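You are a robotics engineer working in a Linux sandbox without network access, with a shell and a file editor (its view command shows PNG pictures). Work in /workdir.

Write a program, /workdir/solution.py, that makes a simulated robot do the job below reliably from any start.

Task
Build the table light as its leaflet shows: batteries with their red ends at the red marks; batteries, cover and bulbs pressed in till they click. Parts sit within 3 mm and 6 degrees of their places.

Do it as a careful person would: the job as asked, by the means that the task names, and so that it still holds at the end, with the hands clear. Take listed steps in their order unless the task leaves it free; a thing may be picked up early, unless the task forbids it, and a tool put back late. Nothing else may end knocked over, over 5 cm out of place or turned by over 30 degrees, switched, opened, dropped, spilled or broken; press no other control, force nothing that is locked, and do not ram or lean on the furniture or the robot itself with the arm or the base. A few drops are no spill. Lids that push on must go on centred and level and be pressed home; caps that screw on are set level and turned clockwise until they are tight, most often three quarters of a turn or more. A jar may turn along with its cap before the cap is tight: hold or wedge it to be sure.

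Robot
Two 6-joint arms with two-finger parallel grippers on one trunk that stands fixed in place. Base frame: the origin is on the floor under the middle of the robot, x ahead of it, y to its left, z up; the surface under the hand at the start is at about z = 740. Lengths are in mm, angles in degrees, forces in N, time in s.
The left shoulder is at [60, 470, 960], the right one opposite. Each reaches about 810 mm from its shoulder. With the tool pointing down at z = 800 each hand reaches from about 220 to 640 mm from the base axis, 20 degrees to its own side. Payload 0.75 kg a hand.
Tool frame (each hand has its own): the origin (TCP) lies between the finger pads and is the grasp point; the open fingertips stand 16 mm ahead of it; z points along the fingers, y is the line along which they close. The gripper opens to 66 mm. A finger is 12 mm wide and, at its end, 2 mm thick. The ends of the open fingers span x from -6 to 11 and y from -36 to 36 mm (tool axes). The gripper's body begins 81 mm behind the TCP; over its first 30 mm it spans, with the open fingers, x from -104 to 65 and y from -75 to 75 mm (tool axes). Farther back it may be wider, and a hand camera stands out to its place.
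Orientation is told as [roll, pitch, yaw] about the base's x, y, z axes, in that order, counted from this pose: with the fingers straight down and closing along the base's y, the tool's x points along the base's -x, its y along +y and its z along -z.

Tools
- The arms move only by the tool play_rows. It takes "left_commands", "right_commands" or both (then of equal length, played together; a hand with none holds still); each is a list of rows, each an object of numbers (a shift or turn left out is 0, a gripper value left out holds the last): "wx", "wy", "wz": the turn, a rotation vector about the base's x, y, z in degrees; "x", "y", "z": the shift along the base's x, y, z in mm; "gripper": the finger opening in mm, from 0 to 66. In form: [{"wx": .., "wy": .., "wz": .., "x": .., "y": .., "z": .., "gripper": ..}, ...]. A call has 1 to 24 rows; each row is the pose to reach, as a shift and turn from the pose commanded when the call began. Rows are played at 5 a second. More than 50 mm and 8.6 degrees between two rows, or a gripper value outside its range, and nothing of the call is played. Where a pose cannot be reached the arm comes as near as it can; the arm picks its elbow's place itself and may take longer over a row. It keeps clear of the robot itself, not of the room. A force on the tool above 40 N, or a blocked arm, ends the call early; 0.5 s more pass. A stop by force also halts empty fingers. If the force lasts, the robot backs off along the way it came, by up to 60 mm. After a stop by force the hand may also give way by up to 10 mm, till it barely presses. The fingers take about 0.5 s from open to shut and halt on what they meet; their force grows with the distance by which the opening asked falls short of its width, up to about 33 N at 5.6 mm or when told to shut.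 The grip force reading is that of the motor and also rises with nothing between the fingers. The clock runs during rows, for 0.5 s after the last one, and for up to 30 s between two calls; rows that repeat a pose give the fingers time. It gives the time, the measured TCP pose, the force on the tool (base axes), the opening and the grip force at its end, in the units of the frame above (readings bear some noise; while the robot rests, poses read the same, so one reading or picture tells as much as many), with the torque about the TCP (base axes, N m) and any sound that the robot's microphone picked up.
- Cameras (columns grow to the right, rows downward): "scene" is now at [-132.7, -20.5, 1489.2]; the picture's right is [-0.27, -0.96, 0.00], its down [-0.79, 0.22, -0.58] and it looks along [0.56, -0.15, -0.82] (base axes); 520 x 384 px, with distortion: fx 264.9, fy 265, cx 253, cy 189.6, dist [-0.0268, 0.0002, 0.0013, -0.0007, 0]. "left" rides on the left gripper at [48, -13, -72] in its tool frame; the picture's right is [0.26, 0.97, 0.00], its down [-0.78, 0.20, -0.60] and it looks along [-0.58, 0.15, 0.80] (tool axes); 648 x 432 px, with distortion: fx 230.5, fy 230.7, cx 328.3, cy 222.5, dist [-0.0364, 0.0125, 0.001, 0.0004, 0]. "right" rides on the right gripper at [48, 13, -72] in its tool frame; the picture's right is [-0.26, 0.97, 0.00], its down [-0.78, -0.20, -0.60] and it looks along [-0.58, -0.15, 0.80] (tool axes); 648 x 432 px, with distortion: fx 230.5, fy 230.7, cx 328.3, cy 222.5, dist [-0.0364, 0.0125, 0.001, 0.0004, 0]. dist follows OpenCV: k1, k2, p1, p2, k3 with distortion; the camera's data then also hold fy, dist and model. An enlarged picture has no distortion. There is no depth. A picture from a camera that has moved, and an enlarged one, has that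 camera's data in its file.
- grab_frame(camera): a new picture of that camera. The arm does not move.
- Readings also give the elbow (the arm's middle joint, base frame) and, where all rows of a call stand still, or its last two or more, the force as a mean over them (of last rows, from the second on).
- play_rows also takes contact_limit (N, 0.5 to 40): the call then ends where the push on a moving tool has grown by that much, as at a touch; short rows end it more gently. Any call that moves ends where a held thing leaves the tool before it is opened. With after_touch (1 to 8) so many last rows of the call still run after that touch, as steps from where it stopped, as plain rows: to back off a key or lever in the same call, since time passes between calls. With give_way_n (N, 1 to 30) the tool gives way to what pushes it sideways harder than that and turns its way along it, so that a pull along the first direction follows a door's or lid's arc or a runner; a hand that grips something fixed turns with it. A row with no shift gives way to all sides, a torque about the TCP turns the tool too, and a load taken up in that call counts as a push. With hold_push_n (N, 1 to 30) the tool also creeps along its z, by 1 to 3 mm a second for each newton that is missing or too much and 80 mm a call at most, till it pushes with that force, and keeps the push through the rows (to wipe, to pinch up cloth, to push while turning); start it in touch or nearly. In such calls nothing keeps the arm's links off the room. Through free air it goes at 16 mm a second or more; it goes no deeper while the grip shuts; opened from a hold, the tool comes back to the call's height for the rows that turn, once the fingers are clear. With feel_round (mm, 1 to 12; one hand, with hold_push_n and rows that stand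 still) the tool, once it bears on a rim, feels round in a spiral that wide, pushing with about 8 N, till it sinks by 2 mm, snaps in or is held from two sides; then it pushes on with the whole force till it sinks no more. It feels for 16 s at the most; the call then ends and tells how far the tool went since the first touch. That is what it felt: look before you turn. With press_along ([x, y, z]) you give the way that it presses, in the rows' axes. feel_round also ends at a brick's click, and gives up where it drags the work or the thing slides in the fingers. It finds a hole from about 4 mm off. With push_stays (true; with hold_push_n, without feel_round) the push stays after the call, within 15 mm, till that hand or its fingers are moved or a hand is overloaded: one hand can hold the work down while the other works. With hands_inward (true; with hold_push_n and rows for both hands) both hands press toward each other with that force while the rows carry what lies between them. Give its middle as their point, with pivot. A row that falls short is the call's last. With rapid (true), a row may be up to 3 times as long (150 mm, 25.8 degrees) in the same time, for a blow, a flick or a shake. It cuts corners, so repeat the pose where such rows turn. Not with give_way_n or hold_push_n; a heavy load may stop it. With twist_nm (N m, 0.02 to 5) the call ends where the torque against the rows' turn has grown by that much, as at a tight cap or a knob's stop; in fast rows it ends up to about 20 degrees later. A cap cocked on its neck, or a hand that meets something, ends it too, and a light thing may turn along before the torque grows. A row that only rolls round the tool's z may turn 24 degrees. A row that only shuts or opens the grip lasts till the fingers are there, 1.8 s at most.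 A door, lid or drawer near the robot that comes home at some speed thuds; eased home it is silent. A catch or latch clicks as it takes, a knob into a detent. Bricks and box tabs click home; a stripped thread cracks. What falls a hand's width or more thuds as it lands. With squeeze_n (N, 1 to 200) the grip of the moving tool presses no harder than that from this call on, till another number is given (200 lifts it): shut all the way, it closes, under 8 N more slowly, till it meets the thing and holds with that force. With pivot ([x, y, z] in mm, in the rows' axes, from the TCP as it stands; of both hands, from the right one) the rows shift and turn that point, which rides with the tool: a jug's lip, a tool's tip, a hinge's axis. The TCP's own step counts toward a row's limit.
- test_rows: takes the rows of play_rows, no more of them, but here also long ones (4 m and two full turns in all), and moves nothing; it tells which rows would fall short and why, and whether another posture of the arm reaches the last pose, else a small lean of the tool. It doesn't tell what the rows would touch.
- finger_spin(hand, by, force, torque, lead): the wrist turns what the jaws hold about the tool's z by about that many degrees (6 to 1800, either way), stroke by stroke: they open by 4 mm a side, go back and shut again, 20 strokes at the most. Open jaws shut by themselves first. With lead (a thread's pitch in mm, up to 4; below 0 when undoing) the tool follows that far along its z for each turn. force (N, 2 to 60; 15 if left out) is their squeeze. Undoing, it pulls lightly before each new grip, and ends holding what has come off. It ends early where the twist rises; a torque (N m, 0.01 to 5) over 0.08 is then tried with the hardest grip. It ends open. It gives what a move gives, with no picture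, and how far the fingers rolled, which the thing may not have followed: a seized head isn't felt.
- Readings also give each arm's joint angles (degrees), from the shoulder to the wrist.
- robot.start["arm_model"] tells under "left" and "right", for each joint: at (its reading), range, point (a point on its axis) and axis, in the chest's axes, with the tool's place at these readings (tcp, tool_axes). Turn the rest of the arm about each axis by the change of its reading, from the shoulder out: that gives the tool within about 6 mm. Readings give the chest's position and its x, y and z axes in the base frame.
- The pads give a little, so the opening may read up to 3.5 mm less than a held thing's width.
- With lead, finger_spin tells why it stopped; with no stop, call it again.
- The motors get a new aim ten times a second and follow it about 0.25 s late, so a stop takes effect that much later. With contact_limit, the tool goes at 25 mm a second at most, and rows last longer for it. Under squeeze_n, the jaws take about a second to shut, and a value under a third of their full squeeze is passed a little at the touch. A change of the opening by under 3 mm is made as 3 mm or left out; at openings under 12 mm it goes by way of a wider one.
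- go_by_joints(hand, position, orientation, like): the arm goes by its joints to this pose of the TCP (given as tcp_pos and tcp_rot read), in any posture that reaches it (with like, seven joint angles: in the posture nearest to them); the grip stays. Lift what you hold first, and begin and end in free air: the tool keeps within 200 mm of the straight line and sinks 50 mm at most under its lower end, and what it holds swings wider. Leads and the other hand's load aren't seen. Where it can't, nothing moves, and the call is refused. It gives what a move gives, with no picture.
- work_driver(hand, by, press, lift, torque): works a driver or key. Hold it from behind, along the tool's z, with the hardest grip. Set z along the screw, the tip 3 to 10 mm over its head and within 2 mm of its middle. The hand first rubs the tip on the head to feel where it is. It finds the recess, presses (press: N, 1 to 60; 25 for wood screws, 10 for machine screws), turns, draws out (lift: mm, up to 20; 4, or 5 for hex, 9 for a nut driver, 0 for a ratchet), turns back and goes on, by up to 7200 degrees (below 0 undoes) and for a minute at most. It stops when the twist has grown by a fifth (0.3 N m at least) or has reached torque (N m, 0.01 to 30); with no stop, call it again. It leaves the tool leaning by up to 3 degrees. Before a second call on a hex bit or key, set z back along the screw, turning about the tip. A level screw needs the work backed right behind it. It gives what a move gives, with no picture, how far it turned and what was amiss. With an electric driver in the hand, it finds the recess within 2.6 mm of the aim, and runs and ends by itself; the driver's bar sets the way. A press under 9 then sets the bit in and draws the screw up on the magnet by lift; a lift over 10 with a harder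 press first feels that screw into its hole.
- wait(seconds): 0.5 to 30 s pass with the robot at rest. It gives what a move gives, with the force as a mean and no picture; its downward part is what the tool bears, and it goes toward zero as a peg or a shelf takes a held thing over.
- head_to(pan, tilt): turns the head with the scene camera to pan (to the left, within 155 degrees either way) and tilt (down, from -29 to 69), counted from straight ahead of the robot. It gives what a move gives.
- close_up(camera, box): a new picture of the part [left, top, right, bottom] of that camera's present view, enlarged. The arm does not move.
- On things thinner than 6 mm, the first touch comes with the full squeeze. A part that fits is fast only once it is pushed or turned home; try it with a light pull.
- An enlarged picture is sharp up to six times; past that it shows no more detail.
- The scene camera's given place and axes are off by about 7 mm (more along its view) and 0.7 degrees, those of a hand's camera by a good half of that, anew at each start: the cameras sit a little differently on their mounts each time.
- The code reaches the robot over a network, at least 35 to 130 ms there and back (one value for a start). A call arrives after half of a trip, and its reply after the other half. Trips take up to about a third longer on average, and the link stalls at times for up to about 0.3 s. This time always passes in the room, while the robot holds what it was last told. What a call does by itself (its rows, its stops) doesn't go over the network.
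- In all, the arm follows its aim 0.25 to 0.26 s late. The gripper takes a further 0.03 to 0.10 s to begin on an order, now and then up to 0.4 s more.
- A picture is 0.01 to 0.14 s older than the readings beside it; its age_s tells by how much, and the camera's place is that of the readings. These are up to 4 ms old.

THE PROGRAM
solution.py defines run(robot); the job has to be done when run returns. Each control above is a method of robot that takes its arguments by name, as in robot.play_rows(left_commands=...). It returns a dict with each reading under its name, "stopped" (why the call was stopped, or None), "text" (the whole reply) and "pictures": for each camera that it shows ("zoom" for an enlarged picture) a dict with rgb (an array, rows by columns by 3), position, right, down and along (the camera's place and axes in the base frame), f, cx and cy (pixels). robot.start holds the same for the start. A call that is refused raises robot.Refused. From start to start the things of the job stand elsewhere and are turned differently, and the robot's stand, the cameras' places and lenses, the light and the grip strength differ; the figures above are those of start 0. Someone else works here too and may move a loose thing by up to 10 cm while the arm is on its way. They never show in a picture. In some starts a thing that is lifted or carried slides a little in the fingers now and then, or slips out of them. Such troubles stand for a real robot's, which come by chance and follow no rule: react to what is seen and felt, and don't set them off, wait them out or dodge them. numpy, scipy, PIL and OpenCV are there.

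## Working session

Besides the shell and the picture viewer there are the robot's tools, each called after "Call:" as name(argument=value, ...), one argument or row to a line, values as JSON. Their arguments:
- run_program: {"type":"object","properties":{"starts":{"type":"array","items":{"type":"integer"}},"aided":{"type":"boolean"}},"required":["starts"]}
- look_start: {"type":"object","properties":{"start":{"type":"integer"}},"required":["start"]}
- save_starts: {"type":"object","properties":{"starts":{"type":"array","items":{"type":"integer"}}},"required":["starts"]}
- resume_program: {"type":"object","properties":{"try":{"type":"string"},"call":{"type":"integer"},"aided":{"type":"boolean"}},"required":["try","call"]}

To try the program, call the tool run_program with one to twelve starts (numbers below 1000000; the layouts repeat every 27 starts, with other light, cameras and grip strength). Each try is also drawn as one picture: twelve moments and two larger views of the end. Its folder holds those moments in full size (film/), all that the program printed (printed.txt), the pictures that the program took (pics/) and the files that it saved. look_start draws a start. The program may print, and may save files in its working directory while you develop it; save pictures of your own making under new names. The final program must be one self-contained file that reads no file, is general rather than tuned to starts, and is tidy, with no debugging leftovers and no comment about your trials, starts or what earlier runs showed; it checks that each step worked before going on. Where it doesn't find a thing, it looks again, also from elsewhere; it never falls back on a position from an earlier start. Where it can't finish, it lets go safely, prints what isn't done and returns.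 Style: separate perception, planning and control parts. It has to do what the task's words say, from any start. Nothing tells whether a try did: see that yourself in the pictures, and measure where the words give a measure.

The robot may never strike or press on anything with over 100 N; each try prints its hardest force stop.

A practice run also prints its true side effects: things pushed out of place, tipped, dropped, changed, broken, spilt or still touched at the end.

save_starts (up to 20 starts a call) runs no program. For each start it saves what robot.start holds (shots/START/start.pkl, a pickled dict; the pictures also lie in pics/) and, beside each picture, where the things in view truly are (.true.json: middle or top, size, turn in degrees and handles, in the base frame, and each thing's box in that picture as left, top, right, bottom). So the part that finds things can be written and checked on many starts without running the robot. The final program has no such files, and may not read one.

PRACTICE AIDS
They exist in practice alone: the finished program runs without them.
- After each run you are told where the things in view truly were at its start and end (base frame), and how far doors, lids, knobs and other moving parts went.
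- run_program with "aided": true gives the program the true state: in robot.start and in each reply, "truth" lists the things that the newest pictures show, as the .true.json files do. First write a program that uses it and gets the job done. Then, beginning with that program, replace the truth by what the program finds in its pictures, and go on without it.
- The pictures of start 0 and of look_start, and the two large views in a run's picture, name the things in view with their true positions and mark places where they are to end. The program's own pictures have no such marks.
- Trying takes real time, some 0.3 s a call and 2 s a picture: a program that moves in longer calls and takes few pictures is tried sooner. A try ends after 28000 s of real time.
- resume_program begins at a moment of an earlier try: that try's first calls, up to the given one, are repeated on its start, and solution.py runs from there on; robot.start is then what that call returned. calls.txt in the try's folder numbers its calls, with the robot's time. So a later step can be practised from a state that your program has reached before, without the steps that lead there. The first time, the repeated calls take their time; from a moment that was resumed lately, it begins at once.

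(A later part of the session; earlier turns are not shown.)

```bash
cd /workdir && cat src/p_build.py src/o_carry.py
```

```text
# ======================================================================================
# Control, part 5: the job
# ======================================================================================

MOST_FUTILE_MOVES = 14  # in a row, without one more seat filled


class Builder:
    """Works through the leaflet's steps."""

    def __init__(self, robot):
        self.crew = Crew(robot)
        self.scout = Scout(self.crew)
        self.steps, self.planner, self.bench = [], None, None

    def prepare(self):
        self.steps = self.scout.survey()
        self.bench = self.scout.bench
        self.planner = Planner(self.crew.arms, self.bench)

    def build(self):
        """Works on the first step that is not done, and looks the work over as each step ends."""
        least, futile, upset = len(self.bench.seats), 0, False
        while futile < MOST_FUTILE_MOVES:
            seats = next(filter(None, ([seat for seat in step if seat.part is None] for step in self.steps)), None)
            if seats is None:
                return
            checkpoint(self)  #D
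            try:
                if upset:
                    self.start_afresh()
                self.work_on(seats)
                if all(seat.part for seat in seats):
                    self.scout.look_over()
                upset = False
            except Trouble as trouble:
                print(trouble)
                note('TROUBLE', why='UPSET ' + str(trouble))  #D
                futile, upset = futile + 3, True
            left = sum(seat.part is None for seat in self.bench.seats)
            least, futile = min(least, left), (futile + 1) * (left >= least)
        raise Trouble("too many attempts")

    def start_afresh(self):
        """Empties the hands and maps the bench anew."""
        for arm in self.crew.arms:
            self.crew.retire(arm, self.bench)
        self.scout.take_stock()

    def work_on(self, seats):
        """Makes one move toward filling the seats, or recovers from its failure."""
        carry = Carry(self.crew, self.planner, self.choose(seats))
        move = carry.move  #D
        note('MOVE', part=move.part.name, at=move.part.centre.round(), arm=move.arm.hand, cost=move.cost, to=move.spot.T[:3, 3].round(), seat=bool(move.spot.seat))  #D
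        try:
            carry.pick()
        except Trouble as trouble:
            if not carry.holding:
                return self.recover(carry, trouble)
        self.deliver(carry)
        self.crew.back_off(carry.arm)

    def choose(self, seats):
        """The next move; where there is none, the bench is looked over and rearranged for one."""
        planner = self.planner
        self.place_base()
        for looks_left in (2, 1, 0):
            move = planner.next_move(seats) or planner.next_move(seats, leeway=2.5)
            if not move and self.move_base(planner.best_drag(1.0, urgent=seats)):
                move = planner.next_move(seats)
            move = move or next(filter(None, map(planner.clearing_move, planner.in_the_way(seats))), None)
            if move:
                return move
            if looks_left:
                self.scout.take_stock()
                self.place_base()
        raise Trouble(f"no way is found to bring a {seats[0].name} to its place")

    def deliver(self, carry):
        """Puts a held part where it is to go, or else where it can wait."""
        spot, searches, shifted_base = carry.move.spot, 2, False
        for _ in range(10):
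            try:
                if shifted_base:
                    self.scout.look_over()
                    if spot.guide not in self.bench.sight_blockers():
                        raise Trouble(f"the {spot.guide.name} is gone")
                return Placing(carry, spot).carry_out()
            except Trouble as trouble:
                if not carry.holding:
                    return self.recover(carry, trouble)
                print(trouble)
                note('TROUBLE', why=str(trouble))  #D
                self.crew.back_off(carry.arm)
                if not isinstance(trouble, Misfit):
                    carry.arm.misses.append(carry.aimed)
                shifted_base = isinstance(trouble, Lost) and spot.seat is not None and searches > 0
                searches -= shifted_base
                if not shifted_base:
                    held = carry.arm, carry.part, carry.grip
                    spot = (isinstance(trouble, Misfit) and self.planner.seat_for(*held)
                            or self.planner.rest_for(*held, but=spot) or carry.origin)
        raise Trouble(f"{carry.part.name}: it cannot be put down")

    def recover(self, carry, trouble):
        """Frees the empty hand, and finds out what has become of its part."""
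        print(trouble)
        note('TROUBLE', why=str(trouble))  #D
        arm = carry.arm
        if arm.load is not None:
            carry.part.T, arm.load = arm.tool @ carry.hold, None
        self.crew.back_off(arm)
        if self.bench.is_seated(carry.part):
            return
        if not isinstance(trouble, Lost):
            arm.misses.append(carry.aimed)
        if isinstance(trouble, Blocked) or not isinstance(trouble, Lost) and self.scout.finds(carry.part):
            self.scout.look_over()
        else:
            self.scout.seek(carry.part)

    def place_base(self):
        """Draws the base to where the arms can work on it, unless it has been found fit there."""
        for _ in range(4):
            if self.planner.base_is_settled() or not self.move_base(self.planner.best_drag(4.0)):
                return

    def move_base(self, plan):
        """Drags the base by the plan and finds it again; tells whether there was a plan."""
        if plan is None:
            return False
        arm, grip, path = plan
        try:
            self.drag(arm, grip, path)
        except Trouble as trouble:
            print(trouble)
            note('TROUBLE', why=str(trouble))  #D
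            arm.misses.append(path[0] @ grip.T)
            arm.set_opening(grip.width + 10)
            self.crew.back_off(arm)
        self.scout.look_over()
        return True

    def drag(self, arm, grip, path):
        crew, bench, opening = self.crew, self.bench, grip.width + 10
        crew.travel(arm, arm.posture_for(shifted(path[0] @ grip.T, HOVER * UP)), bench.obstacles(), FULL_OPENING)
        view = crew.eyes.from_hand(arm, apply(bench.base.T, bench.base.corners), 0.55)
        seen = gauge_guide(bench.base, view, bench.parts)
        note('dragfrom', view, [Thing('base', bench.base.shape, seen.T)], share=seen.share, d=twist_between(bench.base.T, seen.T), at=flat_place(path[0]), to=flat_place(path[-1]))  #D
        if seen.share < 0.6:
            raise Lost("base: not found where it was")
        sag = take_hold(arm, seen.T @ grip.T, grip, opening)
        level = shifted(path, (seen.T[2, 3] - TABLE_Z) * UP) @ grip.T
        arm.follow(list(arm.posture_for(level[2::2])), speed=18)
        note('dragged', off=twist_between(level[-1], arm.tool), f=arm.force, w=arm.width)  #D
        arm.relax(sag)
        bench.move_base(arm.tool @ inv(grip.T))
        arm.set_opening(opening)
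        arm.glide(shifted(arm.tool, HOVER * UP), 9, sag)

    def finish(self):
        """Lets go of what is still held, clears the hands and tells what is not done."""
        if self.bench:
            for arm in self.crew.arms:
                try:
                    self.crew.retire(arm, self.bench)
                except Trouble as trouble:
                    print(f"The {arm.hand} hand could not be parked: {trouble}")
        open_seats = [seat.name for step in self.steps for seat in step if seat.part is None]
        open_seats += [f"the click of a {seat.name}" for step in self.steps for seat in step if seat.mute]
        if not self.steps or open_seats:
            print("Not done:", ", ".join(open_seats) or "the whole light")
        else:
            print("The light is built.")


def run(robot):
    builder = Builder(robot)
    try:
        builder.prepare()
        builder.build()
    except Exception as fault:
        print("Stopped:", fault)
        import traceback; traceback.print_exc() if not isinstance(fault, Trouble) else None  #D
    builder.finish()


# ======================================================================================
# Control, part 3: picking parts up
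# ======================================================================================


class Lost(Trouble):
    """A thing is not where it should be."""


class Blocked(Trouble):
    """A hand cannot get to a part."""


def centred(hold, nominal):
    """A part's pose in the tool frame once the pads have drawn it to their middle and squared it."""
    error = twist_between(nominal, hold, PADS) * [1, 0, 1, 0.3, 1, 0.3]
    error[[3, 5]] = error[[3, 5]].clip(-1.5, 1.5)
    return twist_pose(error, PADS) @ nominal


def take_hold(arm, tool, grip, opening):
    """Lowers the open hand from above to the tool pose and grips. Gives the joints' sag, and
    leaves the hand open and above again if that fails."""
    up = way_in(tool)
    arm.glide(shifted(tool, 31 * up), opening=opening)
    sag = arm.sag
    arm.close_in(PADS, apply(tool, PADS) + 21 * up, 1.3, up)
    blocked = arm.come_down(PADS, apply(tool, PADS), 1.1, up) > 3.5
    if not blocked:
        arm.set_opening(0, squeeze_n=grip.squeeze)
    note('grip', miss=twist_between(tool, arm.tool), width=arm.width, f=arm.force, ff=arm.reply[arm.hand + '_finger_force'])  #D
    if blocked or not grip.width - 5 < arm.width < grip.width + 3:
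        arm.set_opening(opening, squeeze_n=FULL_SQUEEZE)
        arm.glide(shifted(tool, HOVER * up), 9, sag)
        raise Blocked("the fingers met something on the way down") if blocked else Trouble("the grip missed")
    return sag


class Carry:
    """One part in one hand, from its pick to its release."""

    def __init__(self, crew, planner, move):
        self.crew, self.planner, self.bench, self.move = crew, planner, planner.bench, move
        self.part, self.arm = move.part, move.arm
        self.hold, self.origin = None, None  # the part's pose in the tool frame; the spot it was taken from
        self.aimed = move.tool  # the tool's last goal

    @property
    def holding(self):
        return self.arm.load is not None and self.arm.width > self.move.grip.width - 6

    @property
    def grip(self):
        """The grip as it has turned out."""
        return Grip(inv(self.hold), self.move.grip.width, self.move.grip.squeeze, 0.0)

    def view(self, margin, least=0.3, also=()):
        """A view from the hand of the part, with so many mm round it, and of further points."""
        points = self.part.centre + (self.part.reach + margin) * directions(30)
        return self.crew.eyes.from_hand(self.arm, np.vstack([points, *also]), least)

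    def inspect(self):
        """Measures the part from close by and suits the move to that; gives by how much higher than
        on the map the hand sees it."""
        part, bench, failed = self.part, self.bench, []
        for _ in range(4):
            move = self.move
            self.crew.travel(self.arm, self.planner.look_posture(move, failed), bench.obstacles(), FULL_OPENING)
            view = self.view(14)
            T0 = part.T  #D
            if not gauge_loose(part, view, bench, lenient=part.credit >= FOUND_AGAIN):
                if failed:
                    raise Lost(f"{part.name}: not found where it was")
                failed.append(self.arm.q)
                continue
            rival = part.name == "stem" and abs(part.T[2, 2]) < 0.7 and likelier_stem(part, view, bench)
            if rival:
                bench.parts[bench.parts.index(part)] = rival
                raise Blocked("stem: it is of another length")
            gauge_ground(part, view, bench)
            over = bench.settle(part, view.eye)
            self.move = self.planner.revised(move)
            if self.move is None:
                raise Blocked(f"{part.name}: out of reach where it is")
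            note('inspect', d=twist_between(T0, part.T, part.centre), over=over, grip=rotvec(TOOL_DOWN @ self.move.grip.T[:3, :3]), w=self.move.grip.width, open=self.move.opening, cost=self.move.cost)  #D
            self.arm = self.move.arm
            if self.arm is move.arm and np.linalg.norm(twist_between(move.tool, self.move.tool)[3:]) < 28:
                break
        return over

    def pick(self):
        over = self.inspect()
        arm, part, move = self.arm, self.part, self.move
        self.aimed = shifted(move.tool, over * UP + self.planner.easing(move))
        self.origin, up = Spot(part.T), way_in(move.tool)
        note('eased', by=self.aimed[:2, 3] - move.tool[:2, 3]) if (self.aimed[:2, 3] != move.tool[:2, 3]).any() else None  #D
        self.crew.travel(arm, arm.posture_for(shifted(self.aimed, HOVER * up)), self.bench.obstacles(), move.opening)
        sag = self.take(shifted(part.T, over * UP), self.aimed, move.opening)
        arm.glide(shifted(arm.tool, HOVER * up), 9, sag)
        self.look()

    def take(self, T, tool, opening):
        """Grips the part, which is at T, with the tool at that pose; gives the joints' sag."""
        arm, part, grip = self.arm, self.part, self.move.grip
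        sag = take_hold(arm, tool, grip, opening)
        met = inv(arm.tool) @ T
        self.hold = centred(met, like(part.shape, inv(grip.T), met))
        arm.load = apply(self.hold, part.corners)
        return sag

    def look(self, least=0.3, also=()):
        """Measures how the part sits in the hand, in a view that shows further points too; gives that."""
        arm, part = self.arm, self.part
        part.T = arm.tool @ self.hold
        if not self.holding:
            raise Lost(f"{part.name}: it slipped out of the fingers")
        view = self.view(6, least, also)
        fit = gauge_held(part, view, arm.tool, self.bench.sight_blockers(but=part))
        note('held', view, [Thing(part.name, part.shape, fit.T)], share=fit.share, n=fit.count, d=twist_between(self.hold, inv(arm.tool) @ fit.T, PADS), w=arm.width)  #D
        if fit.share > 0.45:
            self.hold = inv(arm.tool) @ fit.T
        part.T, arm.load = arm.tool @ self.hold, apply(self.hold, part.corners)
        return view


# ======================================================================================
# Control, part 4: putting parts in place
# ======================================================================================

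HOME = 2.1  # how far over its place a part may be seen when it is down
BOTTOM = 1.0  # a part that gets lower than this over its place has sunk past its click
ENTERING_PUSHES = ((3.0, 0.0), (7.0, 0.0), (5.0, 3.0))  # newtons, and mm of stirring
SEATING_PUSHES = (3.0, 8.0, 15.0)
CLICK_PUSHES = (0.2, 0.45, 0.66)  # as shares of the fingers' squeeze: beyond that a part slides
TOP_PUSHES = (8.0, 20.0, 29.0)
TOP_OPENINGS = {"battery": 6.0, "cover": 12.0, "bulb": 6.0}
# Where a part is aimed in each attempt, in mm along the camera's sight and across it.
AIMS = [(0, 0), (0, 0), (1.3, 0), (-1.3, 0), (0, 1.3), (0, -1.3)]


class Misfit(Trouble):
    """A part does not belong in the seat in which it is tried."""


class Placing:
    """The putting of a held part on a spot."""

    def __init__(self, carry, spot):
        self.carry, self.spot, self.arm, self.part, self.bench = carry, spot, carry.arm, carry.part, carry.bench
        self.target = None  # the spot's pose as the hand's camera shows it
        self.sag = None  # the joints' sag before the part touches anything
        self.release, self.arm.clicked = FULL_OPENING, False

    @property
    def clicked(self):
        return self.spot.clicks and self.arm.clicked

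    @property
    def lead(self):
        """The point of the part that has to find its way in, in the tool frame."""
        upright = isinstance(self.part.shape, Turned) and abs(self.part.T[2, 2]) > 0.9
        return apply(self.carry.hold, np.zeros(3) if upright else self.part.middle)

    def tool_over(self, height):
        """The tool's pose when the part is so high over the target."""
        return shifted(self.target, height * UP) @ inv(self.carry.hold)

    def goal(self, height):
        return apply(self.tool_over(height), self.lead)

    @property
    def off(self):
        """How far the lead is from where it is to end."""
        return apply(self.arm.tool, self.lead) - self.goal(0)

    def is_within(self, height):
        """Whether the part is in its guide, and lower over the target than that."""
        return self.off[2] < height and np.hypot(*self.off[:2]) < 8

    def carry_out(self):
        self.bring_over()
        if self.spot.guide:
            self.insert()
        else:
            self.lay_down()

    def look(self, guide_may_hide=False):
        """Measures both the part in the hand and the spot."""
        spot = self.spot
        if spot.guide:
            least = 0.3 if spot.guide.name == "stem" else 0.55
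            self.sight(self.carry.look(least, spot.T[:3, 3] + 32 * directions(20)), guide_may_hide)
        else:
            self.carry.look()
            self.target = like(self.part.shape, spot.T, self.part.T)

    def sight(self, view, guide_may_hide):
        """Sets the target by how the view shows the guide; the map of the base follows that."""
        bench, spot, guide = self.bench, self.spot, self.spot.guide
        seen = gauge_guide(guide, view, bench.sight_blockers(but=guide))
        note('guide', view, [Thing(guide.name, guide.shape, seen.T), self.part], bench.sight_blockers(but=guide), share=seen.share, n=seen.count, d=twist_between(guide.T, seen.T, spot.T[:3, 3]))  #D
        if not (guide_may_hide and seen.count < (75 if "shade" in self.part.name else 55)):
            if seen.share < 0.5 or seen.count < 20:
                raise Lost(f"{guide.name}: not found where it was")
            self.target = seen.T @ spot.local
            if guide is bench.base:
                bench.move_base(seen.T)
            elif spot.seat:
                bench.move_base(shifted(bench.base.T, apply(seen.T, guide.middle) - guide.centre))
        self.target = like(self.part.shape, self.target, self.part.T)

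    def bring_over(self):
        """Carries the part to above the spot, anew if either turns out to have shifted."""
        arm, part, carry = self.arm, self.part, self.carry
        for _ in range(3):
            plan = carry.planner.put_pose(arm, part, self.spot, carry.grip)
            if plan is None:
                raise Trouble(f"{part.name}: it cannot be put there as it sits in the fingers")
            carry.aimed, self.release = plan
            above = arm.posture_for(shifted(carry.aimed, self.spot.hover * UP))
            carry.crew.travel(arm, above, self.bench.obstacles(but=part))
            self.look()
            if np.linalg.norm(twist_between(carry.aimed, self.tool_over(0))) < 14:
                return
        raise Trouble(f"{part.name}: it keeps shifting")

    def lay_down(self):
        arm = self.arm
        arm.glide(self.tool_over(12))
        self.sag = arm.sag
        arm.close_in(self.lead, self.goal(0), 3.0)
        arm.press(arm.aim, self.lead, 2.0)
        arm.relax(self.sag)
        self.part.T = arm.tool @ self.carry.hold
        self.bench.settle(self.part)
        self.let_go(self.spot.hover)

    def insert(self):
        """Puts the part into its guide and lets go of it there. A click counts, whatever follows it."""
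        part, seat = self.part, self.spot.seat
        try:
            self.work_in()
        except Trouble:
            if not self.clicked:
                raise
        if self.clicked:
            self.bench.seat(part, seat)
            return self.let_go(self.spot.hover)
        self.let_go(self.spot.hover)
        self.confirm()
        if seat:
            self.bench.seat(part, seat, mute=seat.clicks)

    def work_in(self):
        for aim in AIMS:
            self.line_up(*aim)
            if self.go_in():
                return
            self.lift_out()
            self.look()
        raise Trouble(f"{self.part.name}: it does not go in")

    def line_up(self, along, across):
        """Turns the part as it has to be on its way down to just over the spot, and moves the target
        aside by so many mm along the camera's sight and across it."""
        arm, part = self.arm, self.part
        arm.glide(self.tool_over(self.spot.clear + 13))
        self.look()
        for height in (9, 6):
            held = arm.tool @ self.carry.hold
            self.target = like(part.shape, self.target, held)
            if np.linalg.norm(twist_between(held, self.target)[3:]) > min(1.5, 55 / part.reach):
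                arm.glide(self.tool_over(self.spot.clear + height))
        sight = unit((self.target[:3, 3] - apply(arm.tool, arm.mount[:3, 3])) * [1, 1, 0])
        self.target, self.sag = shifted(self.target, along * sight + across * np.cross(UP, sight)), arm.sag

    def go_in(self):
        """One attempt from just over the guide; tells whether the part is to stay as it ends."""
        arm, part, spot, carry = self.arm, self.part, self.spot, self.carry
        over = arm.close_in(self.lead, self.goal(spot.entry + 2), spot.tolerance)
        note('lined', miss=twist_between(self.target, arm.tool @ carry.hold), f=arm.force, q=arm.q)  #D
        if over > 8 and spot.seat and any(seat.rank > spot.seat.rank for seat in self.bench.free_seats(part)):
            self.bench.rule_out(part, spot.seat)
            self.lift_out()
            raise Misfit(f"{part.name}: it does not come down here, so it is tried elsewhere")
        hold, lowest = carry.hold, self.push_in()
        arm.relax(self.sag)
        if self.clicked:
            return True
        slid = max(-self.off[2], 0.0)
        carry.hold = inv(arm.tool) @ shifted(arm.tool @ hold, slid * UP)
        self.look(guide_may_hide=True)
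        note('seated', off=twist_between(self.target, part.T), home=self.is_within(HOME), f=arm.force, slid=slid, lowest=lowest)  #D
        if not spot.clicks:
            return self.is_within(HOME)
        bottomed = lowest < BOTTOM and slid < 2 and self.is_within(BOTTOM)
        if not (bottomed and self.bench.has_choice(part, spot.seat)):
            if not self.is_within(spot.entry - 3):
                return False
            pressed = self.push_on_top()
            if self.clicked:
                return True
            carry.take(part.T, part.T @ inv(hold), self.release)
            self.look(guide_may_hide=True)
            note('retaken', off=twist_between(self.target, part.T), pressed=pressed)  #D
            if not (pressed and self.is_within(2 * HOME if part.name == "bulb" else BOTTOM)):
                return False
        if part.refusals[spot.seat.rank] >= MOST_REFUSALS:
            return True
        part.refusals[spot.seat.rank] += 1
        self.lift_out()
        raise Misfit(f"{part.name}: no click here, so it is tried elsewhere")

    def push_in(self):
        """Sets the part on its guide with a light push and, if it enters, presses it home: till it
        is down or, if it is to click, till it clicks or slides in the fingers. Gives how low over
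        the target it got before the last and hardest push."""
        arm, spot = self.arm, self.spot
        arm.creep(self.lead, self.goal(spot.entry - 2))
        touch = arm.aim
        for newtons, stir in ENTERING_PUSHES:
            arm.press(touch, self.lead, newtons, stir)
            note('enter', N=newtons, miss=twist_between(self.target, arm.tool @ self.carry.hold), f=arm.force, click=int(self.clicked))  #D
            if self.off[2] < spot.entry - 3 or self.clicked:
                break
        else:
            return self.off[2]
        touch, heights = arm.lowered(touch, spot.entry - 2 - 2 * spot.clicks), [self.off[2]]
        with suppress(Trouble):
            for newtons in arm.squeeze * np.array(CLICK_PUSHES) if spot.clicks else SEATING_PUSHES:
                if self.clicked:
                    break
                arm.press(touch, self.lead, newtons)
                note('press', N=newtons, miss=twist_between(self.target, arm.tool @ self.carry.hold), f=arm.force, click=int(self.clicked), w=arm.width)  #D
                heights.append(self.off[2])
                if heights[-1] < (-1.0 if spot.clicks else 1.3):
                    break
        return min(heights[:3])

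    def push_on_top(self):
        """Lets go of the part and presses on its top till it clicks, as the pads' friction alone
        may be too weak for that. Tells whether the fingers stayed on it; without a click, makes
        sure that the part is still there."""
        arm, part, opening = self.arm, self.part, TOP_OPENINGS[self.part.name]
        centre = part.centre  #D
        self.let_go(part.top[2] + 10 - apply(arm.tool, FINGER_END.corners)[:, 2].min())
        gauge_loose(part, self.carry.view(14), self.bench)
        above, (tool, point) = arm.tool, self.carry.planner.press_pose(arm, part, opening)
        note('topfrom', d=part.centre - centre, point=point, turn=twist_between(arm.tool, tool)[3:], z=tool[:3, 2])  #D
        arm.glide(shifted(tool, 10 * UP), opening=opening)
        goal, stays = apply(tool, point), True
        arm.come_down(point, goal, 0.8)
        touch, height = arm.aim, arm.tool[2, 3]
        with suppress(Trouble):
            for newtons in TOP_PUSHES:
                if stays and not self.clicked:
                    arm.press(arm.lowered(touch, height - arm.tool[2, 3]), point, newtons)
                    off = apply(arm.tool, point) - goal
                    stays = off[2] > -9 and np.hypot(*off[:2]) < 6
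                    note('top', N=newtons, off=off, f=arm.force, click=int(self.clicked), w=arm.width)  #D
        with suppress(Trouble):
            arm.relax(self.sag)
        arm.set_opening(opening + 8)
        arm.glide(shifted(arm.tool, 8 * UP), 8, self.sag)
        if not self.clicked:
            arm.glide(above, opening=self.release)
            if not gauge_loose(part, self.carry.view(14), self.bench):
                raise Lost(f"{part.name}: it gave way under the fingers")
        return stays

    def lift_out(self):
        self.arm.glide(shifted(self.arm.tool, (self.spot.hover - self.off[2]) * UP), 7, self.sag)

    def let_go(self, height):
        arm = self.arm
        arm.set_opening(self.release, squeeze_n=FULL_SQUEEZE)
        arm.load = None
        arm.glide(shifted(arm.tool, height * way_in(arm.tool)), 8, self.sag)

    def confirm(self):
        """Looks whether the part has stayed where it was put."""
        part = self.part
        part.T = like(part.shape, self.spot.T, part.T)
        view = self.carry.view(25, 0.5)
        if not gauge_loose(part, view, self.bench):
            raise Lost(f"{part.name}: it did not stay where it was put")
        self.sight(view, guide_may_hide=True)
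        off = twist_between(like(part.shape, self.target, part.T), part.T)
        note('stayed', off=off)  #D
        if np.hypot(*off[:2]) > 8 or off[2] > 4 or np.linalg.norm(off[3:]) > 6:
            raise Trouble(f"{part.name}: it sits askew")
        part.T = like(part.shape, self.spot.T, part.T)
```

```bash
cd /workdir && cat src/i_gauge.py src/i_world.py src/j_room.py src/d_arm.py
```

```text
# ======================================================================================
# Perception, part 6: measuring a known thing from close by
# ======================================================================================

GRIP_PLAY = spread(2.5, 0.5, 2.5, 3, 9, 2)  # how a part may sit between the pads, in the tool's axes


def likeness_of(part, view, bench):
    """How well a part's colours show in the view where it is believed to be; 1 is usual."""
    if part.name not in KINDS:
        return 1.0
    kind = KINDS[part.name]
    stencil = next(stencil for stencil in kind.stencils if stencil.shape is part.shape)
    painting = Painting(view, *bench.swatches(), (bench.tray, bench.base, bench.leaflet))
    for other in bench.parts:
        if other is not part and view.depth(other.centre) < view.depth(part.centre):
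            painting.blank(other)
    return stencil.likeness([painting], part.T[None, :3, 3], part.T[None, :3, 2])[0] / kind.usual


def gauge_loose(part, view, bench, lenient=False):
    """Sets a part's pose by a close view, and tells whether it is there."""
    others, before = bench.sight_blockers(but=part), part.T
    fit = track(part, [view], others, spread(4, 4, 2, 6, 6, 6))
    part.T = fit.T
    if part.name in KINDS:
        fit = refit(part, [view], others, spread(2, 2, 1.5, 5, 5, 5))
        part.T = fit.T
    likeness = likeness_of(part, view, bench)
    note('loose', view, [part], others, share=fit.share, n=fit.count, like=likeness)  #D
    shown = fit.share > 0.45 and likeness * fit.share > 0.3 or fit.count > 70 and fit.share > 0.6
    if fit.count > 15 and (shown or lenient and fit.share > 0.35):
        return True
    part.T = before
    return False


def likelier_stem(stem, view, bench):
    """A stem of another length that fits the view clearly better than this lying one, or None."""
    def merit(rival):
        fit = align(rival, [view], bench.sight_blockers(but=stem), spread(1, 1, 1, 2, 2, 2), 1.5)
        return fit.count * (2 * fit.share - 1) + 15 * (rival.shape is stem.shape)

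    best = max((Thing("stem", shape, stem.T @ pose(p=(stem.shape.length - length) * UP))
                for length, shape in STEMS.items()), key=merit)
    return None if best.shape is stem.shape else best


def gauge_held(part, view, tool, others, play=GRIP_PLAY):
    """The fit of a part that is believed to sit between the pads of the tool."""
    pads = apply(tool, (PAD_X, 0, 10))
    J = lever(pads, part.centre) @ block_diag(tool[:3, :3], tool[:3, :3])
    doubt, best = J @ play @ J.T, None
    for swing in (0, -14, 14, -30, 30):
        start = twist_pose(np.r_[0, 0, 0, swing * tool[:3, 1]], pads) @ part.T
        for reach in (3.0, 7.0):
            fit = align(part, [view], others, doubt, reach, start)
            best = fit if best is None or fit.share > best.share + 0.03 else best
            if best.share > 0.78:
                return best
    return best


def gauge_guide(guide, view, others):
    """The fit of the thing that a part is to go on or into."""
    sway = 1.5 if guide.name == "stem" else 0.6
    doubt = spread(4, 4, 2.5, sway, sway, 2)
    fits = [align(guide, [view], others, 1.5 * doubt, 1.5, rough.T)
            for rough in (align(guide, [view], others, doubt, 4.0), track(guide, [view], others, doubt))]
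    return max(fits, key=lambda fit: fit.share * min(fit.count, 40))


def gauge_ground(part, view, bench):
    """Shifts the mats and the base on the map to how a close view shows them beside a part."""
    for thing in (bench.tray, bench.mat, bench.base):
        if thing.distance(part.centre[None])[0] < 40:
            fit = align(thing, [view], bench.sight_blockers(but=thing), spread(2, 2, 0.5, 0.1, 0.1, 0.3), 3.5)
            shift = twist_between(thing.T, fit.T, part.centre)[:3] * [1, 1, 0]
            note('ground', name=thing.name, share=fit.share, n=fit.count, shift=shift) if np.linalg.norm(shift) > 2 else None  #D
            if fit.count > 7 and fit.share > 0.8:
                thing.T = shifted(thing.T, shift)
    bench.move_base(bench.base.T)


def gauge_seated(part, view, bench):
    """The fit of a part that may be in its seat, in a view in which the base has been found."""
    return align(part, [view], bench.sight_blockers(but=part), spread(1.5, 1.5, 1.5, 1, 1, 1), 3.0)


def like(shape, T, near):
    """Of the poses in which a part looks as it does at T, the one closest to near."""
    if isinstance(shape, Turned):
        return pose(rot(turn_between(near[:3, 2], T[:3, 2])) @ near[:3, :3], T[:3, 3])
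    return T if T[:3, 0] @ near[:3, 0] > 0 else T @ pose(about(2, 180.0))


# ======================================================================================
# The bench as it is known
# ======================================================================================

MOST_REFUSALS = 2  # after so many, a part is left in a seat though it does not click


class Seat:
    """A part's place on the base. Coming down, the part meets its guide at entry mm above it and
    may meet other things from clear mm on; it sits on the base, or on the part in another seat.
    Seats of a higher rank are tried first."""

    def __init__(self, name, shape, T, entry, clear=None, clicks=False, on=None, tolerance=0.45, rank=0):
        self.name, self.shape, self.T, self.clicks, self.on, self.rank = name, shape, T, clicks, on, rank
        self.entry, self.clear, self.tolerance = entry, clear or entry, tolerance
        self.part, self.mute = None, False  # what is in it, and whether that failed to click


def building_steps(colours, lengths):
    """The leaflet's steps in their order, each a list of seats."""
    batteries = [Seat("battery", BATTERY, on_axis(bay - (BATTERY_WITH_NUB / 2, 0, 0), (1, 0, 0)), 9.0, clicks=True)
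                 for bay in BAYS]
    cover = Seat("cover", COVER, pose(p=(0, HOLDER_Y, BOARD_TOP)), 12.0, clear=17.0, clicks=True)
    stems = [Seat("stem", STEMS[length], pose(p=hole - PEG * UP), PEG) for hole, length in zip(HOLES, lengths)]
    tops = [shifted(stem.T, stem.shape.length * UP) for stem in stems]
    bulbs = [Seat("bulb", BULB, shifted(top, -PIN * UP), PIN, clicks=True, on=stem, rank=stem.shape.length)
             for top, stem in zip(tops, stems)]
    shades = [Seat(colour + " shade", SHADES[colour], shifted(top, (1 - DISH_BELOW_TOP) * UP), 6.0,
                   clear=DISH_BELOW_TOP + BULB.length - PIN, on=stem, tolerance=0.9)
              for colour, top, stem in zip(colours, tops, stems)]
    return [batteries, [cover], stems, bulbs, shades]


class Bench:
    """What is known to be where."""

    def __init__(self, base, tray, mat, leaflet):
        self.base, self.tray, self.mat, self.leaflet = base, tray, mat, leaflet
        self.parts, self.clutter, self.seats = [], [], []

    @property
    def loose(self):
        return [part for part in self.parts if not self.is_seated(part)]

    @property
    def riders(self):
        return [part for part in self.parts if self.is_seated(part)]

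    def is_seated(self, part):
        return any(seat.part is part for seat in self.seats)

    def free_seats(self, part):
        return [seat for seat in self.seats if seat.part is None and seat.shape is part.shape]

    def seats_for(self, part):
        """The free seats in which the part is to be tried next."""
        turns = {seat: (part.refusals[seat.rank], -seat.rank) for seat in self.free_seats(part)}
        return [seat for seat in turns if turns[seat] == min(turns.values())]

    def has_choice(self, part, seat):
        """Whether a seat of another rank is free in which the part has not been tried."""
        return any(other.rank != seat.rank and not part.refusals[other.rank] for other in self.free_seats(part))

    def rule_out(self, part, seat):
        """Puts the seat, and all of its rank or a lower one, last for the part."""
        for other in self.free_seats(part):
            if other.rank <= seat.rank:
                part.refusals[other.rank] = MOST_REFUSALS

    def move_base(self, T):
        self.base.T = flat_pose(*flat_place(T))
        for seat in self.seats:
            if seat.part:
                seat.part.T = self.base.T @ seat.T

    def move_mat(self, mat, T):
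        """Moves a mat, and with it the parts that lie on it."""
        for part in self.loose:
            if mat.distance(np.r_[part.centre[:2], TABLE_Z + MAT_TOP / 2][None])[0] <= 0:
                part.T = T @ inv(mat.T) @ part.T
        mat.T = T

    def seat(self, part, seat, mute=False):
        seat.part, seat.mute, part.T = part, mute, self.base.T @ seat.T
        if seat.name == "cover":
            self.base.shape = COVERED_BASE
            self.parts = self.loose

    def forget(self, part):
        self.parts = [other for other in self.parts if other is not part]
        for seat in self.seats:
            if seat.part is part:
                seat.part = None

    def settle(self, part, eye=None):
        """Sets a part that is seen just over or under what it rests on onto that. Where it was seen
        from an eye, half of the gap is blamed on the range; gives the rest."""
        corners = apply(part.T, part.corners)
        over = (corners[:, 2] - self.floor(corners)).min()
        over = over / 2 if abs(over) < 5 else 0.0
        sight = UP if eye is None else unit(eye - part.centre)
        part.T = shifted(part.T, -over * (UP + sight / max(sight[2], 0.6)))
        return over

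    def missing(self):
        """How many parts of each kind are needed and not known."""
        names = [seat.name for seat in self.seats if seat.part is None]
        loose = [part.name for part in self.loose]
        return {name: names.count(name) - loose.count(name) for name in names
                if names.count(name) > loose.count(name)}

    def needs(self, shape):
        """Whether more seats wait for parts of the shape than such parts are known."""
        return (sum(seat.part is None and seat.shape is shape for seat in self.seats)
                > sum(part.shape is shape for part in self.loose))

    def holds(self, point):
        """Whether a part could have got to that point."""
        return self.mat.centre[1] - 260 < point[1] < self.tray.centre[1] + 320 and on_bench(point)

    def sight_blockers(self, but=None):
        return [thing for thing in (self.base, self.tray, *self.parts) if thing is not but]

    def obstacles(self, but=None):
        return [TABLE, TRUNK, self.mat, self.leaflet, *self.clutter, *self.sight_blockers(but)]

    def floor(self, points):
        """The height of the table, or of the mat, rack or base on it, at each point."""
        height = np.zeros(points.shape[:-1])
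        for thing in (self.mat, self.tray, self.base):
            local = apply(inv(thing.T), points)[..., :2]
            for xs, ys, zs in thing.shape.bounds:
                over = np.all((local > (xs[0], ys[0])) & (local < (xs[1], ys[1])), axis=-1)
                height = np.maximum(height, over * zs[1])
        return TABLE_Z + height

    def swatches(self):
        """Points all over the bench, and the colours that they have when they are bare."""
        lo, hi = self.mat.centre - 170, self.tray.centre + 170
        points = np.array([(x, y, 0.0) for x in np.arange(lo[0], hi[0], 12) for y in np.arange(lo[1], hi[1], 12)])
        points[:, 2] = self.floor(points)
        known = {0: PAINTS["wood"][0], MAT_TOP: PAINTS["mat"][0], BOARD_TOP: PAINTS["walnut"][0]}
        colours = np.array([known.get(z - TABLE_Z, (1.05, 0.87, 0.62)) for z in points[:, 2]])
        return points, colours


# ======================================================================================
# Planning, part 1: the room, and ways through it
# ======================================================================================

FAR = 40.0
HAND_PAD = 6.0
WRIST_RADIUS = 36.0
TRANSIT_ROOM = 18.0


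def block(name, xs, ys, zs, T=np.eye(4), berth=0.0, care=1.0):
    return Thing(name, Blocks([], plain=[(xs, ys, zs)]), T, berth, care)


TABLE = block("table", (-200, 1200), (-1200, 1200), (TABLE_Z - 100, TABLE_Z), berth=-1.5, care=0.3)
ARM_MOUNTS = [((0, front), (y - half, y + half), (858, top))
              for y in (-470, 470) for front, half, top in ((142, 72, 925), (110, 55, 990))]
TRUNK = Thing("trunk", Blocks([], plain=[((-300, 181), (-620, 620), (700, 858)), *ARM_MOUNTS]), np.eye(4), 1.0, 0.3)


def arm_points(arm, postures, opening, load=None):
    """Points over the hand, its wrist and a load (given in the tool frame) for each posture,
    and how far each point is to stay from things."""
    elbow, wrist, _, T = links(arm.hand, postures + arm.offsets)
    skin = gripper_skin(opening)
    pads = np.r_[np.zeros(2 * len(FINGER_SKIN)), np.full(len(HAND_SKIN), HAND_PAD)]
    if load is not None:
        skin, pads = np.vstack([skin, load]), np.r_[pads, np.zeros(len(load))]
    forearm = wrist[:, None] + np.linspace(0, 0.6, 6)[:, None] * (elbow - wrist)[:, None]
    return np.concatenate([apply(T, skin), forearm], axis=1), np.r_[pads, np.full(6, WRIST_RADIUS)]


def gaps(points, pads, things):
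    """For each set of points and each thing, the room between them beyond the thing's berth."""
    room = np.full((len(points), len(things)), FAR)
    lo, hi = points.min(axis=1) - WRIST_RADIUS, points.max(axis=1) + WRIST_RADIUS
    for k, thing in enumerate(things):
        corners = apply(thing.T, thing.corners)
        near_lo, near_hi = corners.min(axis=0) - FAR - thing.berth, corners.max(axis=0) + FAR + thing.berth
        sets = np.flatnonzero(np.all((hi > near_lo) & (lo < near_hi), axis=1))
        if len(sets):
            part = points[sets]
            i, j = np.nonzero(np.all((part > near_lo) & (part < near_hi), axis=2))
            np.minimum.at(room[:, k], sets[i], thing.distance(part[i, j]) - pads[j] - thing.berth)
    return room


def arm_gaps(arm, postures, opening, things, load=None):
    """The gaps of the hand in each posture. The robot keeps clear of its trunk by its own
    readings, so that gap is also taken as the robot reckons it."""
    room = gaps(*arm_points(arm, postures, opening, load), things)
    if TRUNK in things:
        said = apply(forward(arm.hand, postures), gripper_skin(opening)[..., 2 * len(FINGER_SKIN) - 40:, :])
        k = things.index(TRUNK)
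        room[:, k] = np.minimum(room[:, k], gaps(said, np.full(said.shape[1], 3.0), [TRUNK])[:, 0])
    return room


def crowding(room, things):
    """What it costs to come so near to the things; without bound where one would be touched."""
    care = np.array([thing.care for thing in things])
    cost = (care * np.exp(-np.maximum(room, 0) / 5.0)).sum(axis=1)
    return np.where(room.min(axis=1) < 0, np.inf, cost)


def in_steps(hand, postures, mm, degrees):
    """The path through the postures, straight in the joints, cut into steps no longer than given."""
    path = [np.asarray(postures[0], float)]
    for a, b in zip(postures, postures[1:]):
        fine = np.linspace(a, b, 41)
        T = forward(hand, fine)
        shift = np.linalg.norm(np.diff(T[:, :3, 3], axis=0), axis=1) / mm
        trace = np.einsum("nij,nij->n", T[1:, :3, :3], T[:-1, :3, :3])
        turn = np.degrees(np.arccos(np.clip((trace - 1) / 2, -1, 1))) / degrees
        swing = np.abs(b - a).max() / 40 / (1.5 * degrees)
        done = np.r_[0, np.cumsum(np.maximum(np.maximum(shift, turn), swing) + 1e-9)]
        marks = np.linspace(0, done[-1], int(np.ceil(done[-1])) + 1)[1:]
        path += [a + (b - a) * share for share in np.interp(marks, done, np.linspace(0, 1, 41))]


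def raised(arm, q, height):
    """The posture with the tool so much higher, drawn in if the arm is too short for that."""
    T = arm.tool_at(q)
    inward = unit((SHOULDER[arm.hand] - T[:3, 3]) * [1, 1, 0])
    for share in (0.0, 0.25, 0.5, -0.3):
        higher = arm.posture_for(shifted(T, height * (UP + share * inward)))
        if joint_room(higher) > -3 and np.abs(higher - q).max() < 20 + 0.25 * height:
            return higher
    return q - [0, height / 9, 0, 0, 0, 0]


def route(arm, goal, things, opening, load=None):
    """Postures that lead from the arm's to the goal, and the least room along them."""
    def room_along(postures):
        path = in_steps(arm.hand, postures, 12, 4)
        return arm_gaps(arm, path, opening, things, load).min(axis=1), path

    start, best = arm.q, (-np.inf, None)
    ends = arm_gaps(arm, np.array([start, goal]), opening, things, load).min(axis=1)
    lifts = [(0, 0), (0, 50), (50, 0), (50, 50), (50, 110), (110, 50), (110, 110), (180, 180)]
    ways = [[start, raised(arm, start, a), raised(arm, goal, b), goal] for a, b in lifts]
    ways.append([start, raised(arm, start, 130), READY, raised(arm, goal, 130), goal])
    for way in ways:
        way = [q for i, q in enumerate(way) if i == 0 or np.abs(q - way[i - 1]).max() > 0.05]
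        if len(way) < 2:
            return [goal], ends.min()
        room, path = room_along(way)
        gone = np.r_[0, np.cumsum(np.linalg.norm(np.diff(forward(arm.hand, path)[:, :3, 3], axis=0), axis=1))]
        wanted = np.minimum(ends[0] + 0.12 * gone, ends[1] + 0.12 * (gone[-1] - gone)) - 2
        spare = (room - np.minimum(wanted, TRANSIT_ROOM)).min()
        if spare > best[0]:
            best = (spare, way[1:], room.min())
        if spare >= 0:
            break
    return best[1:]


def viewpoints(arm, target, distance, lean):
    """Postures from which the hand's camera sees the target from above, leaning by up to so much."""
    sight = unit([-0.2, -0.05 * SIDE[arm.hand], 1.0])
    R = np.array([rot(tilt * about(2, around)[0]) @ about(2, roll) @ TOOL_DOWN
                  for tilt in np.linspace(0, lean, 3) for around in range(0, 360, 45 if tilt else 360)
                  for roll in range(0, 360, 24)])
    q = arm.posture_for(pose(R, target - R @ (arm.mount[:3, 3] + distance * sight)))
    return q[joint_room(q) > 6]


def in_sight(arm, postures, points, opening):
    """For each posture, which of the points the hand's camera sees past its fingers."""
    local = apply(inv(arm.tool_at(postures) @ arm.mount), points)
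    slopes = local[..., :2] / np.maximum(local[..., 2:], 1.0)
    seen = (np.abs(slopes[..., 0]) < 0.95) & (slopes[..., 1] > -0.93) & (slopes[..., 1] < 0.4)
    for blind in finger_blinds(arm.mount, opening):
        seen[seen] = ~blind.hides(local[seen], np.zeros(3), 0.0)
    return seen


# ======================================================================================
# The arms and grippers: geometry (six joint angles q, in degrees)
# ======================================================================================

SIDE = {"left": -1.0, "right": 1.0}
SHOULDER = {hand: np.array([60.0, -470.0 * side, 960.0]) for hand, side in SIDE.items()}
UPPER_ARM = np.array([59.55, 0.0, 300.0])
FOREARM = 300.0
WRIST_TO_TCP = 199.7
TOOL_DOWN = np.diag([-1.0, 1.0, -1.0])
FINGERTIP = 16.0
FULL_OPENING = 66.0

# The wrist is kept bent one way, so that no path crosses its singularity.
JOINT_LOW = np.array([-120.0, -95.0, 22.0, -168.0, 14.0, -168.0])
JOINT_HIGH = np.array([120.0, 70.5, 165.0, 168.0, 120.0, 168.0])
PARKED = np.array([-50.0, -25.0, 110.0, 0.0, 95.0, 0.0])
READY = np.array([20.0, -15.0, 88.0, 0.0, 95.0, 0.0])


def about(axis, angles):
    """Rotation matrices about x, y or z (0, 1, 2) for an array of angles."""
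    angles = np.radians(np.asarray(angles, float))
    i, j = (axis + 1) % 3, (axis + 2) % 3
    R = np.zeros(angles.shape + (3, 3))
    R[..., axis, axis] = 1
    R[..., i, i] = R[..., j, j] = np.cos(angles)
    R[..., j, i] = np.sin(angles)
    R[..., i, j] = -R[..., j, i]
    return R


def links(hand, q):
    """The elbow, the wrist, the six joint axes and the tool's pose."""
    side, q = SIDE[hand], np.moveaxis(np.asarray(q, float), -1, 0)
    waist = about(2, side * q[0])
    elbow = SHOULDER[hand] + waist @ about(1, q[1]) @ UPPER_ARM
    forearm = waist @ about(1, q[1] + q[2]) @ about(2, side * q[3])
    wrist = elbow + FOREARM * forearm[..., 2]
    tool = forearm @ about(1, q[4]) @ about(2, side * q[5])
    axes = [side * waist[..., 2], waist[..., 1], waist[..., 1],
            side * forearm[..., 2], forearm[..., 1], side * tool[..., 2]]
    return elbow, wrist, axes, pose(tool, wrist + WRIST_TO_TCP * tool[..., 2])


def forward(hand, q):
    return links(hand, q)[3]


def jacobian(hand, q, point):
    """The twist (mm, degrees) of a point that rides on the tool, for a degree of each joint."""
    elbow, wrist, axes, _ = links(hand, q)
    pivots = np.array([SHOULDER[hand], SHOULDER[hand], elbow, wrist, wrist, wrist])
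    return np.c_[np.radians(np.cross(axes, point - pivots)), axes].T


def inverse(hand, T):
    """The joint angles for tool poses; a pose beyond reach gives a straight elbow."""
    side, R = SIDE[hand], T[..., :3, :3]
    x, y, z = np.moveaxis(T[..., :3, 3] - WRIST_TO_TCP * R[..., 2] - SHOULDER[hand], -1, 0)
    upper, crank = np.linalg.norm(UPPER_ARM), np.arctan2(UPPER_ARM[0], UPPER_ARM[2])
    span = np.sqrt(x * x + y * y + z * z)
    bend = np.arccos(np.clip((span ** 2 - upper ** 2 - FOREARM ** 2) / (2 * upper * FOREARM), -1, 1))
    lift = np.arctan2(FOREARM * np.sin(bend), upper + FOREARM * np.cos(bend))
    waist, shoulder, elbow = np.degrees(
        [np.arctan2(y, x), np.arctan2(np.hypot(x, y), z) - lift - crank, bend + crank])
    M = np.swapaxes(about(2, waist) @ about(1, shoulder + elbow), -1, -2) @ R
    roll, pitch, spin = np.degrees([np.arctan2(M[..., 1, 2], M[..., 0, 2]),
                                    np.arccos(np.clip(M[..., 2, 2], -1, 1)),
                                    np.arctan2(M[..., 2, 1], -M[..., 2, 0])])
    return np.stack([side * waist, shoulder, elbow, side * roll, pitch, side * spin], axis=-1)


def joint_room(q):
    """How many degrees the posture is from its nearest limit; below 0 it cannot be taken."""
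    return np.minimum(q - JOINT_LOW, JOINT_HIGH - q).min(axis=-1)


def sharpened(hand, q, T):
    """The joint angles near q that give the tool pose T, which is read more finely than they."""
    near = forward(hand, q)
    J = jacobian(hand, q, near[:3, 3])
    return q + np.linalg.solve(J.T @ J + 0.3 * np.eye(6), J.T @ twist_between(near, T))


def read_posture(reply, hand):
    R = Rotation.from_euler("xyz", reply[hand + "_tcp_rot"], degrees=True).as_matrix() @ TOOL_DOWN
    q = np.delete(np.array(reply[hand + "_joint angles"], float), 2)
    return sharpened(hand, q, pose(R, reply[hand + "_tcp_pos"]))


# A finger's cross sections: z, half its width about PAD_X, and its inner and outer face beyond
# the opening.
PAD_X = 3.5
FINGER = [(16, 5.0, 0.0, 2.3), (4, 9.2, 0.0, 7.6), (-30, 21.5, 3.7, 23.5), (-48, 28.5, 5.2, 28.5),
          (-71, 20.5, 7.0, 28.5)]
HAND_BOXES = [((-25, 18), (-76, 76), (-98, -71)), ((-44, 26), (-22, 22), (-215, -97)),
              ((-120, -42), (-24, 24), (-142, -96)), ((15, 64), (-36, 36), (-100, -68))]


def finger_solid(sections, swell=0.0):
    """The finger on the +y side of a shut gripper, between some of its cross sections."""
    return Solid([(PAD_X + x * (half + swell), y, z + swell) for z, half, inner, outer in sections
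                  for x in (-1, 1) for y in (inner - swell, outer + swell)])


FINGER_END = finger_solid(FINGER[:2])
# The faces with which the fingers' ends can press: the middle of each, and its normal.
PRESSING_FACES = np.array([[(PAD_X, 0, FINGERTIP), (0, 0, 1)],
                           [(PAD_X + 7.1, 0, 10), (0.94, 0, 0.33)], [(PAD_X - 7.1, 0, 10), (-0.94, 0, 0.33)]])
FINGER_SKIN = np.vstack([FINGER_END.skin(3.5), finger_solid(FINGER[1:]).skin(10)])
HAND_CORNERS = np.vstack([Solid.box(*box).corners for box in HAND_BOXES])
HAND_SKIN = np.vstack([Solid.box(*box).skin(16) for box in HAND_BOXES])


def jaws_shape():
    """The outline of the open fingers' ends, as the hand's camera sees it."""
    outer = [(14.6, 15.15, -14), (10.47, 6.8, 6), (8.41, 2.56, 16)]
    inner = [(8.41, 0, 16), (-1.31, 0, 16), (-4.89, 0.98, 6), (-11.97, 2.94, -14)]
    marks = []
    for side in (-1, 1):
        for line, outward in ((outer, (1, side, 0.3)), (inner, (-0.5, -side, 0.5))):
            line = (np.array(line) + [0, FULL_OPENING / 2, 0]) * [1, side, 1]
            marks += [line_edges(a, b, unit(outward), DARK, 0.8) for a, b in zip(line, line[1:])]
    return Blocks([], marks, [((3, 4), (0, 1), (8, 9))])


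JAWS = jaws_shape()


def gripper_skin(opening):
    """Points all over a gripper, in its tool frame, at one opening or at each of many."""
    finger = FINGER_SKIN + np.multiply.outer(opening, [[0, 0.5, 0]])
    hand = np.broadcast_to(HAND_SKIN, np.shape(opening) + HAND_SKIN.shape)
    return np.concatenate([finger, finger * [1, -1, 1], hand], axis=-2)


def finger_blinds(mount, opening):
    """The fingers, a little swollen, as bodies in the frame of the hand's camera."""
    finger = finger_solid(FINGER, swell=1.2).corners + [0, opening / 2, 0]
    return [Solid(apply(inv(mount), finger * [1, side, 1])) for side in (-1, 1)]
```

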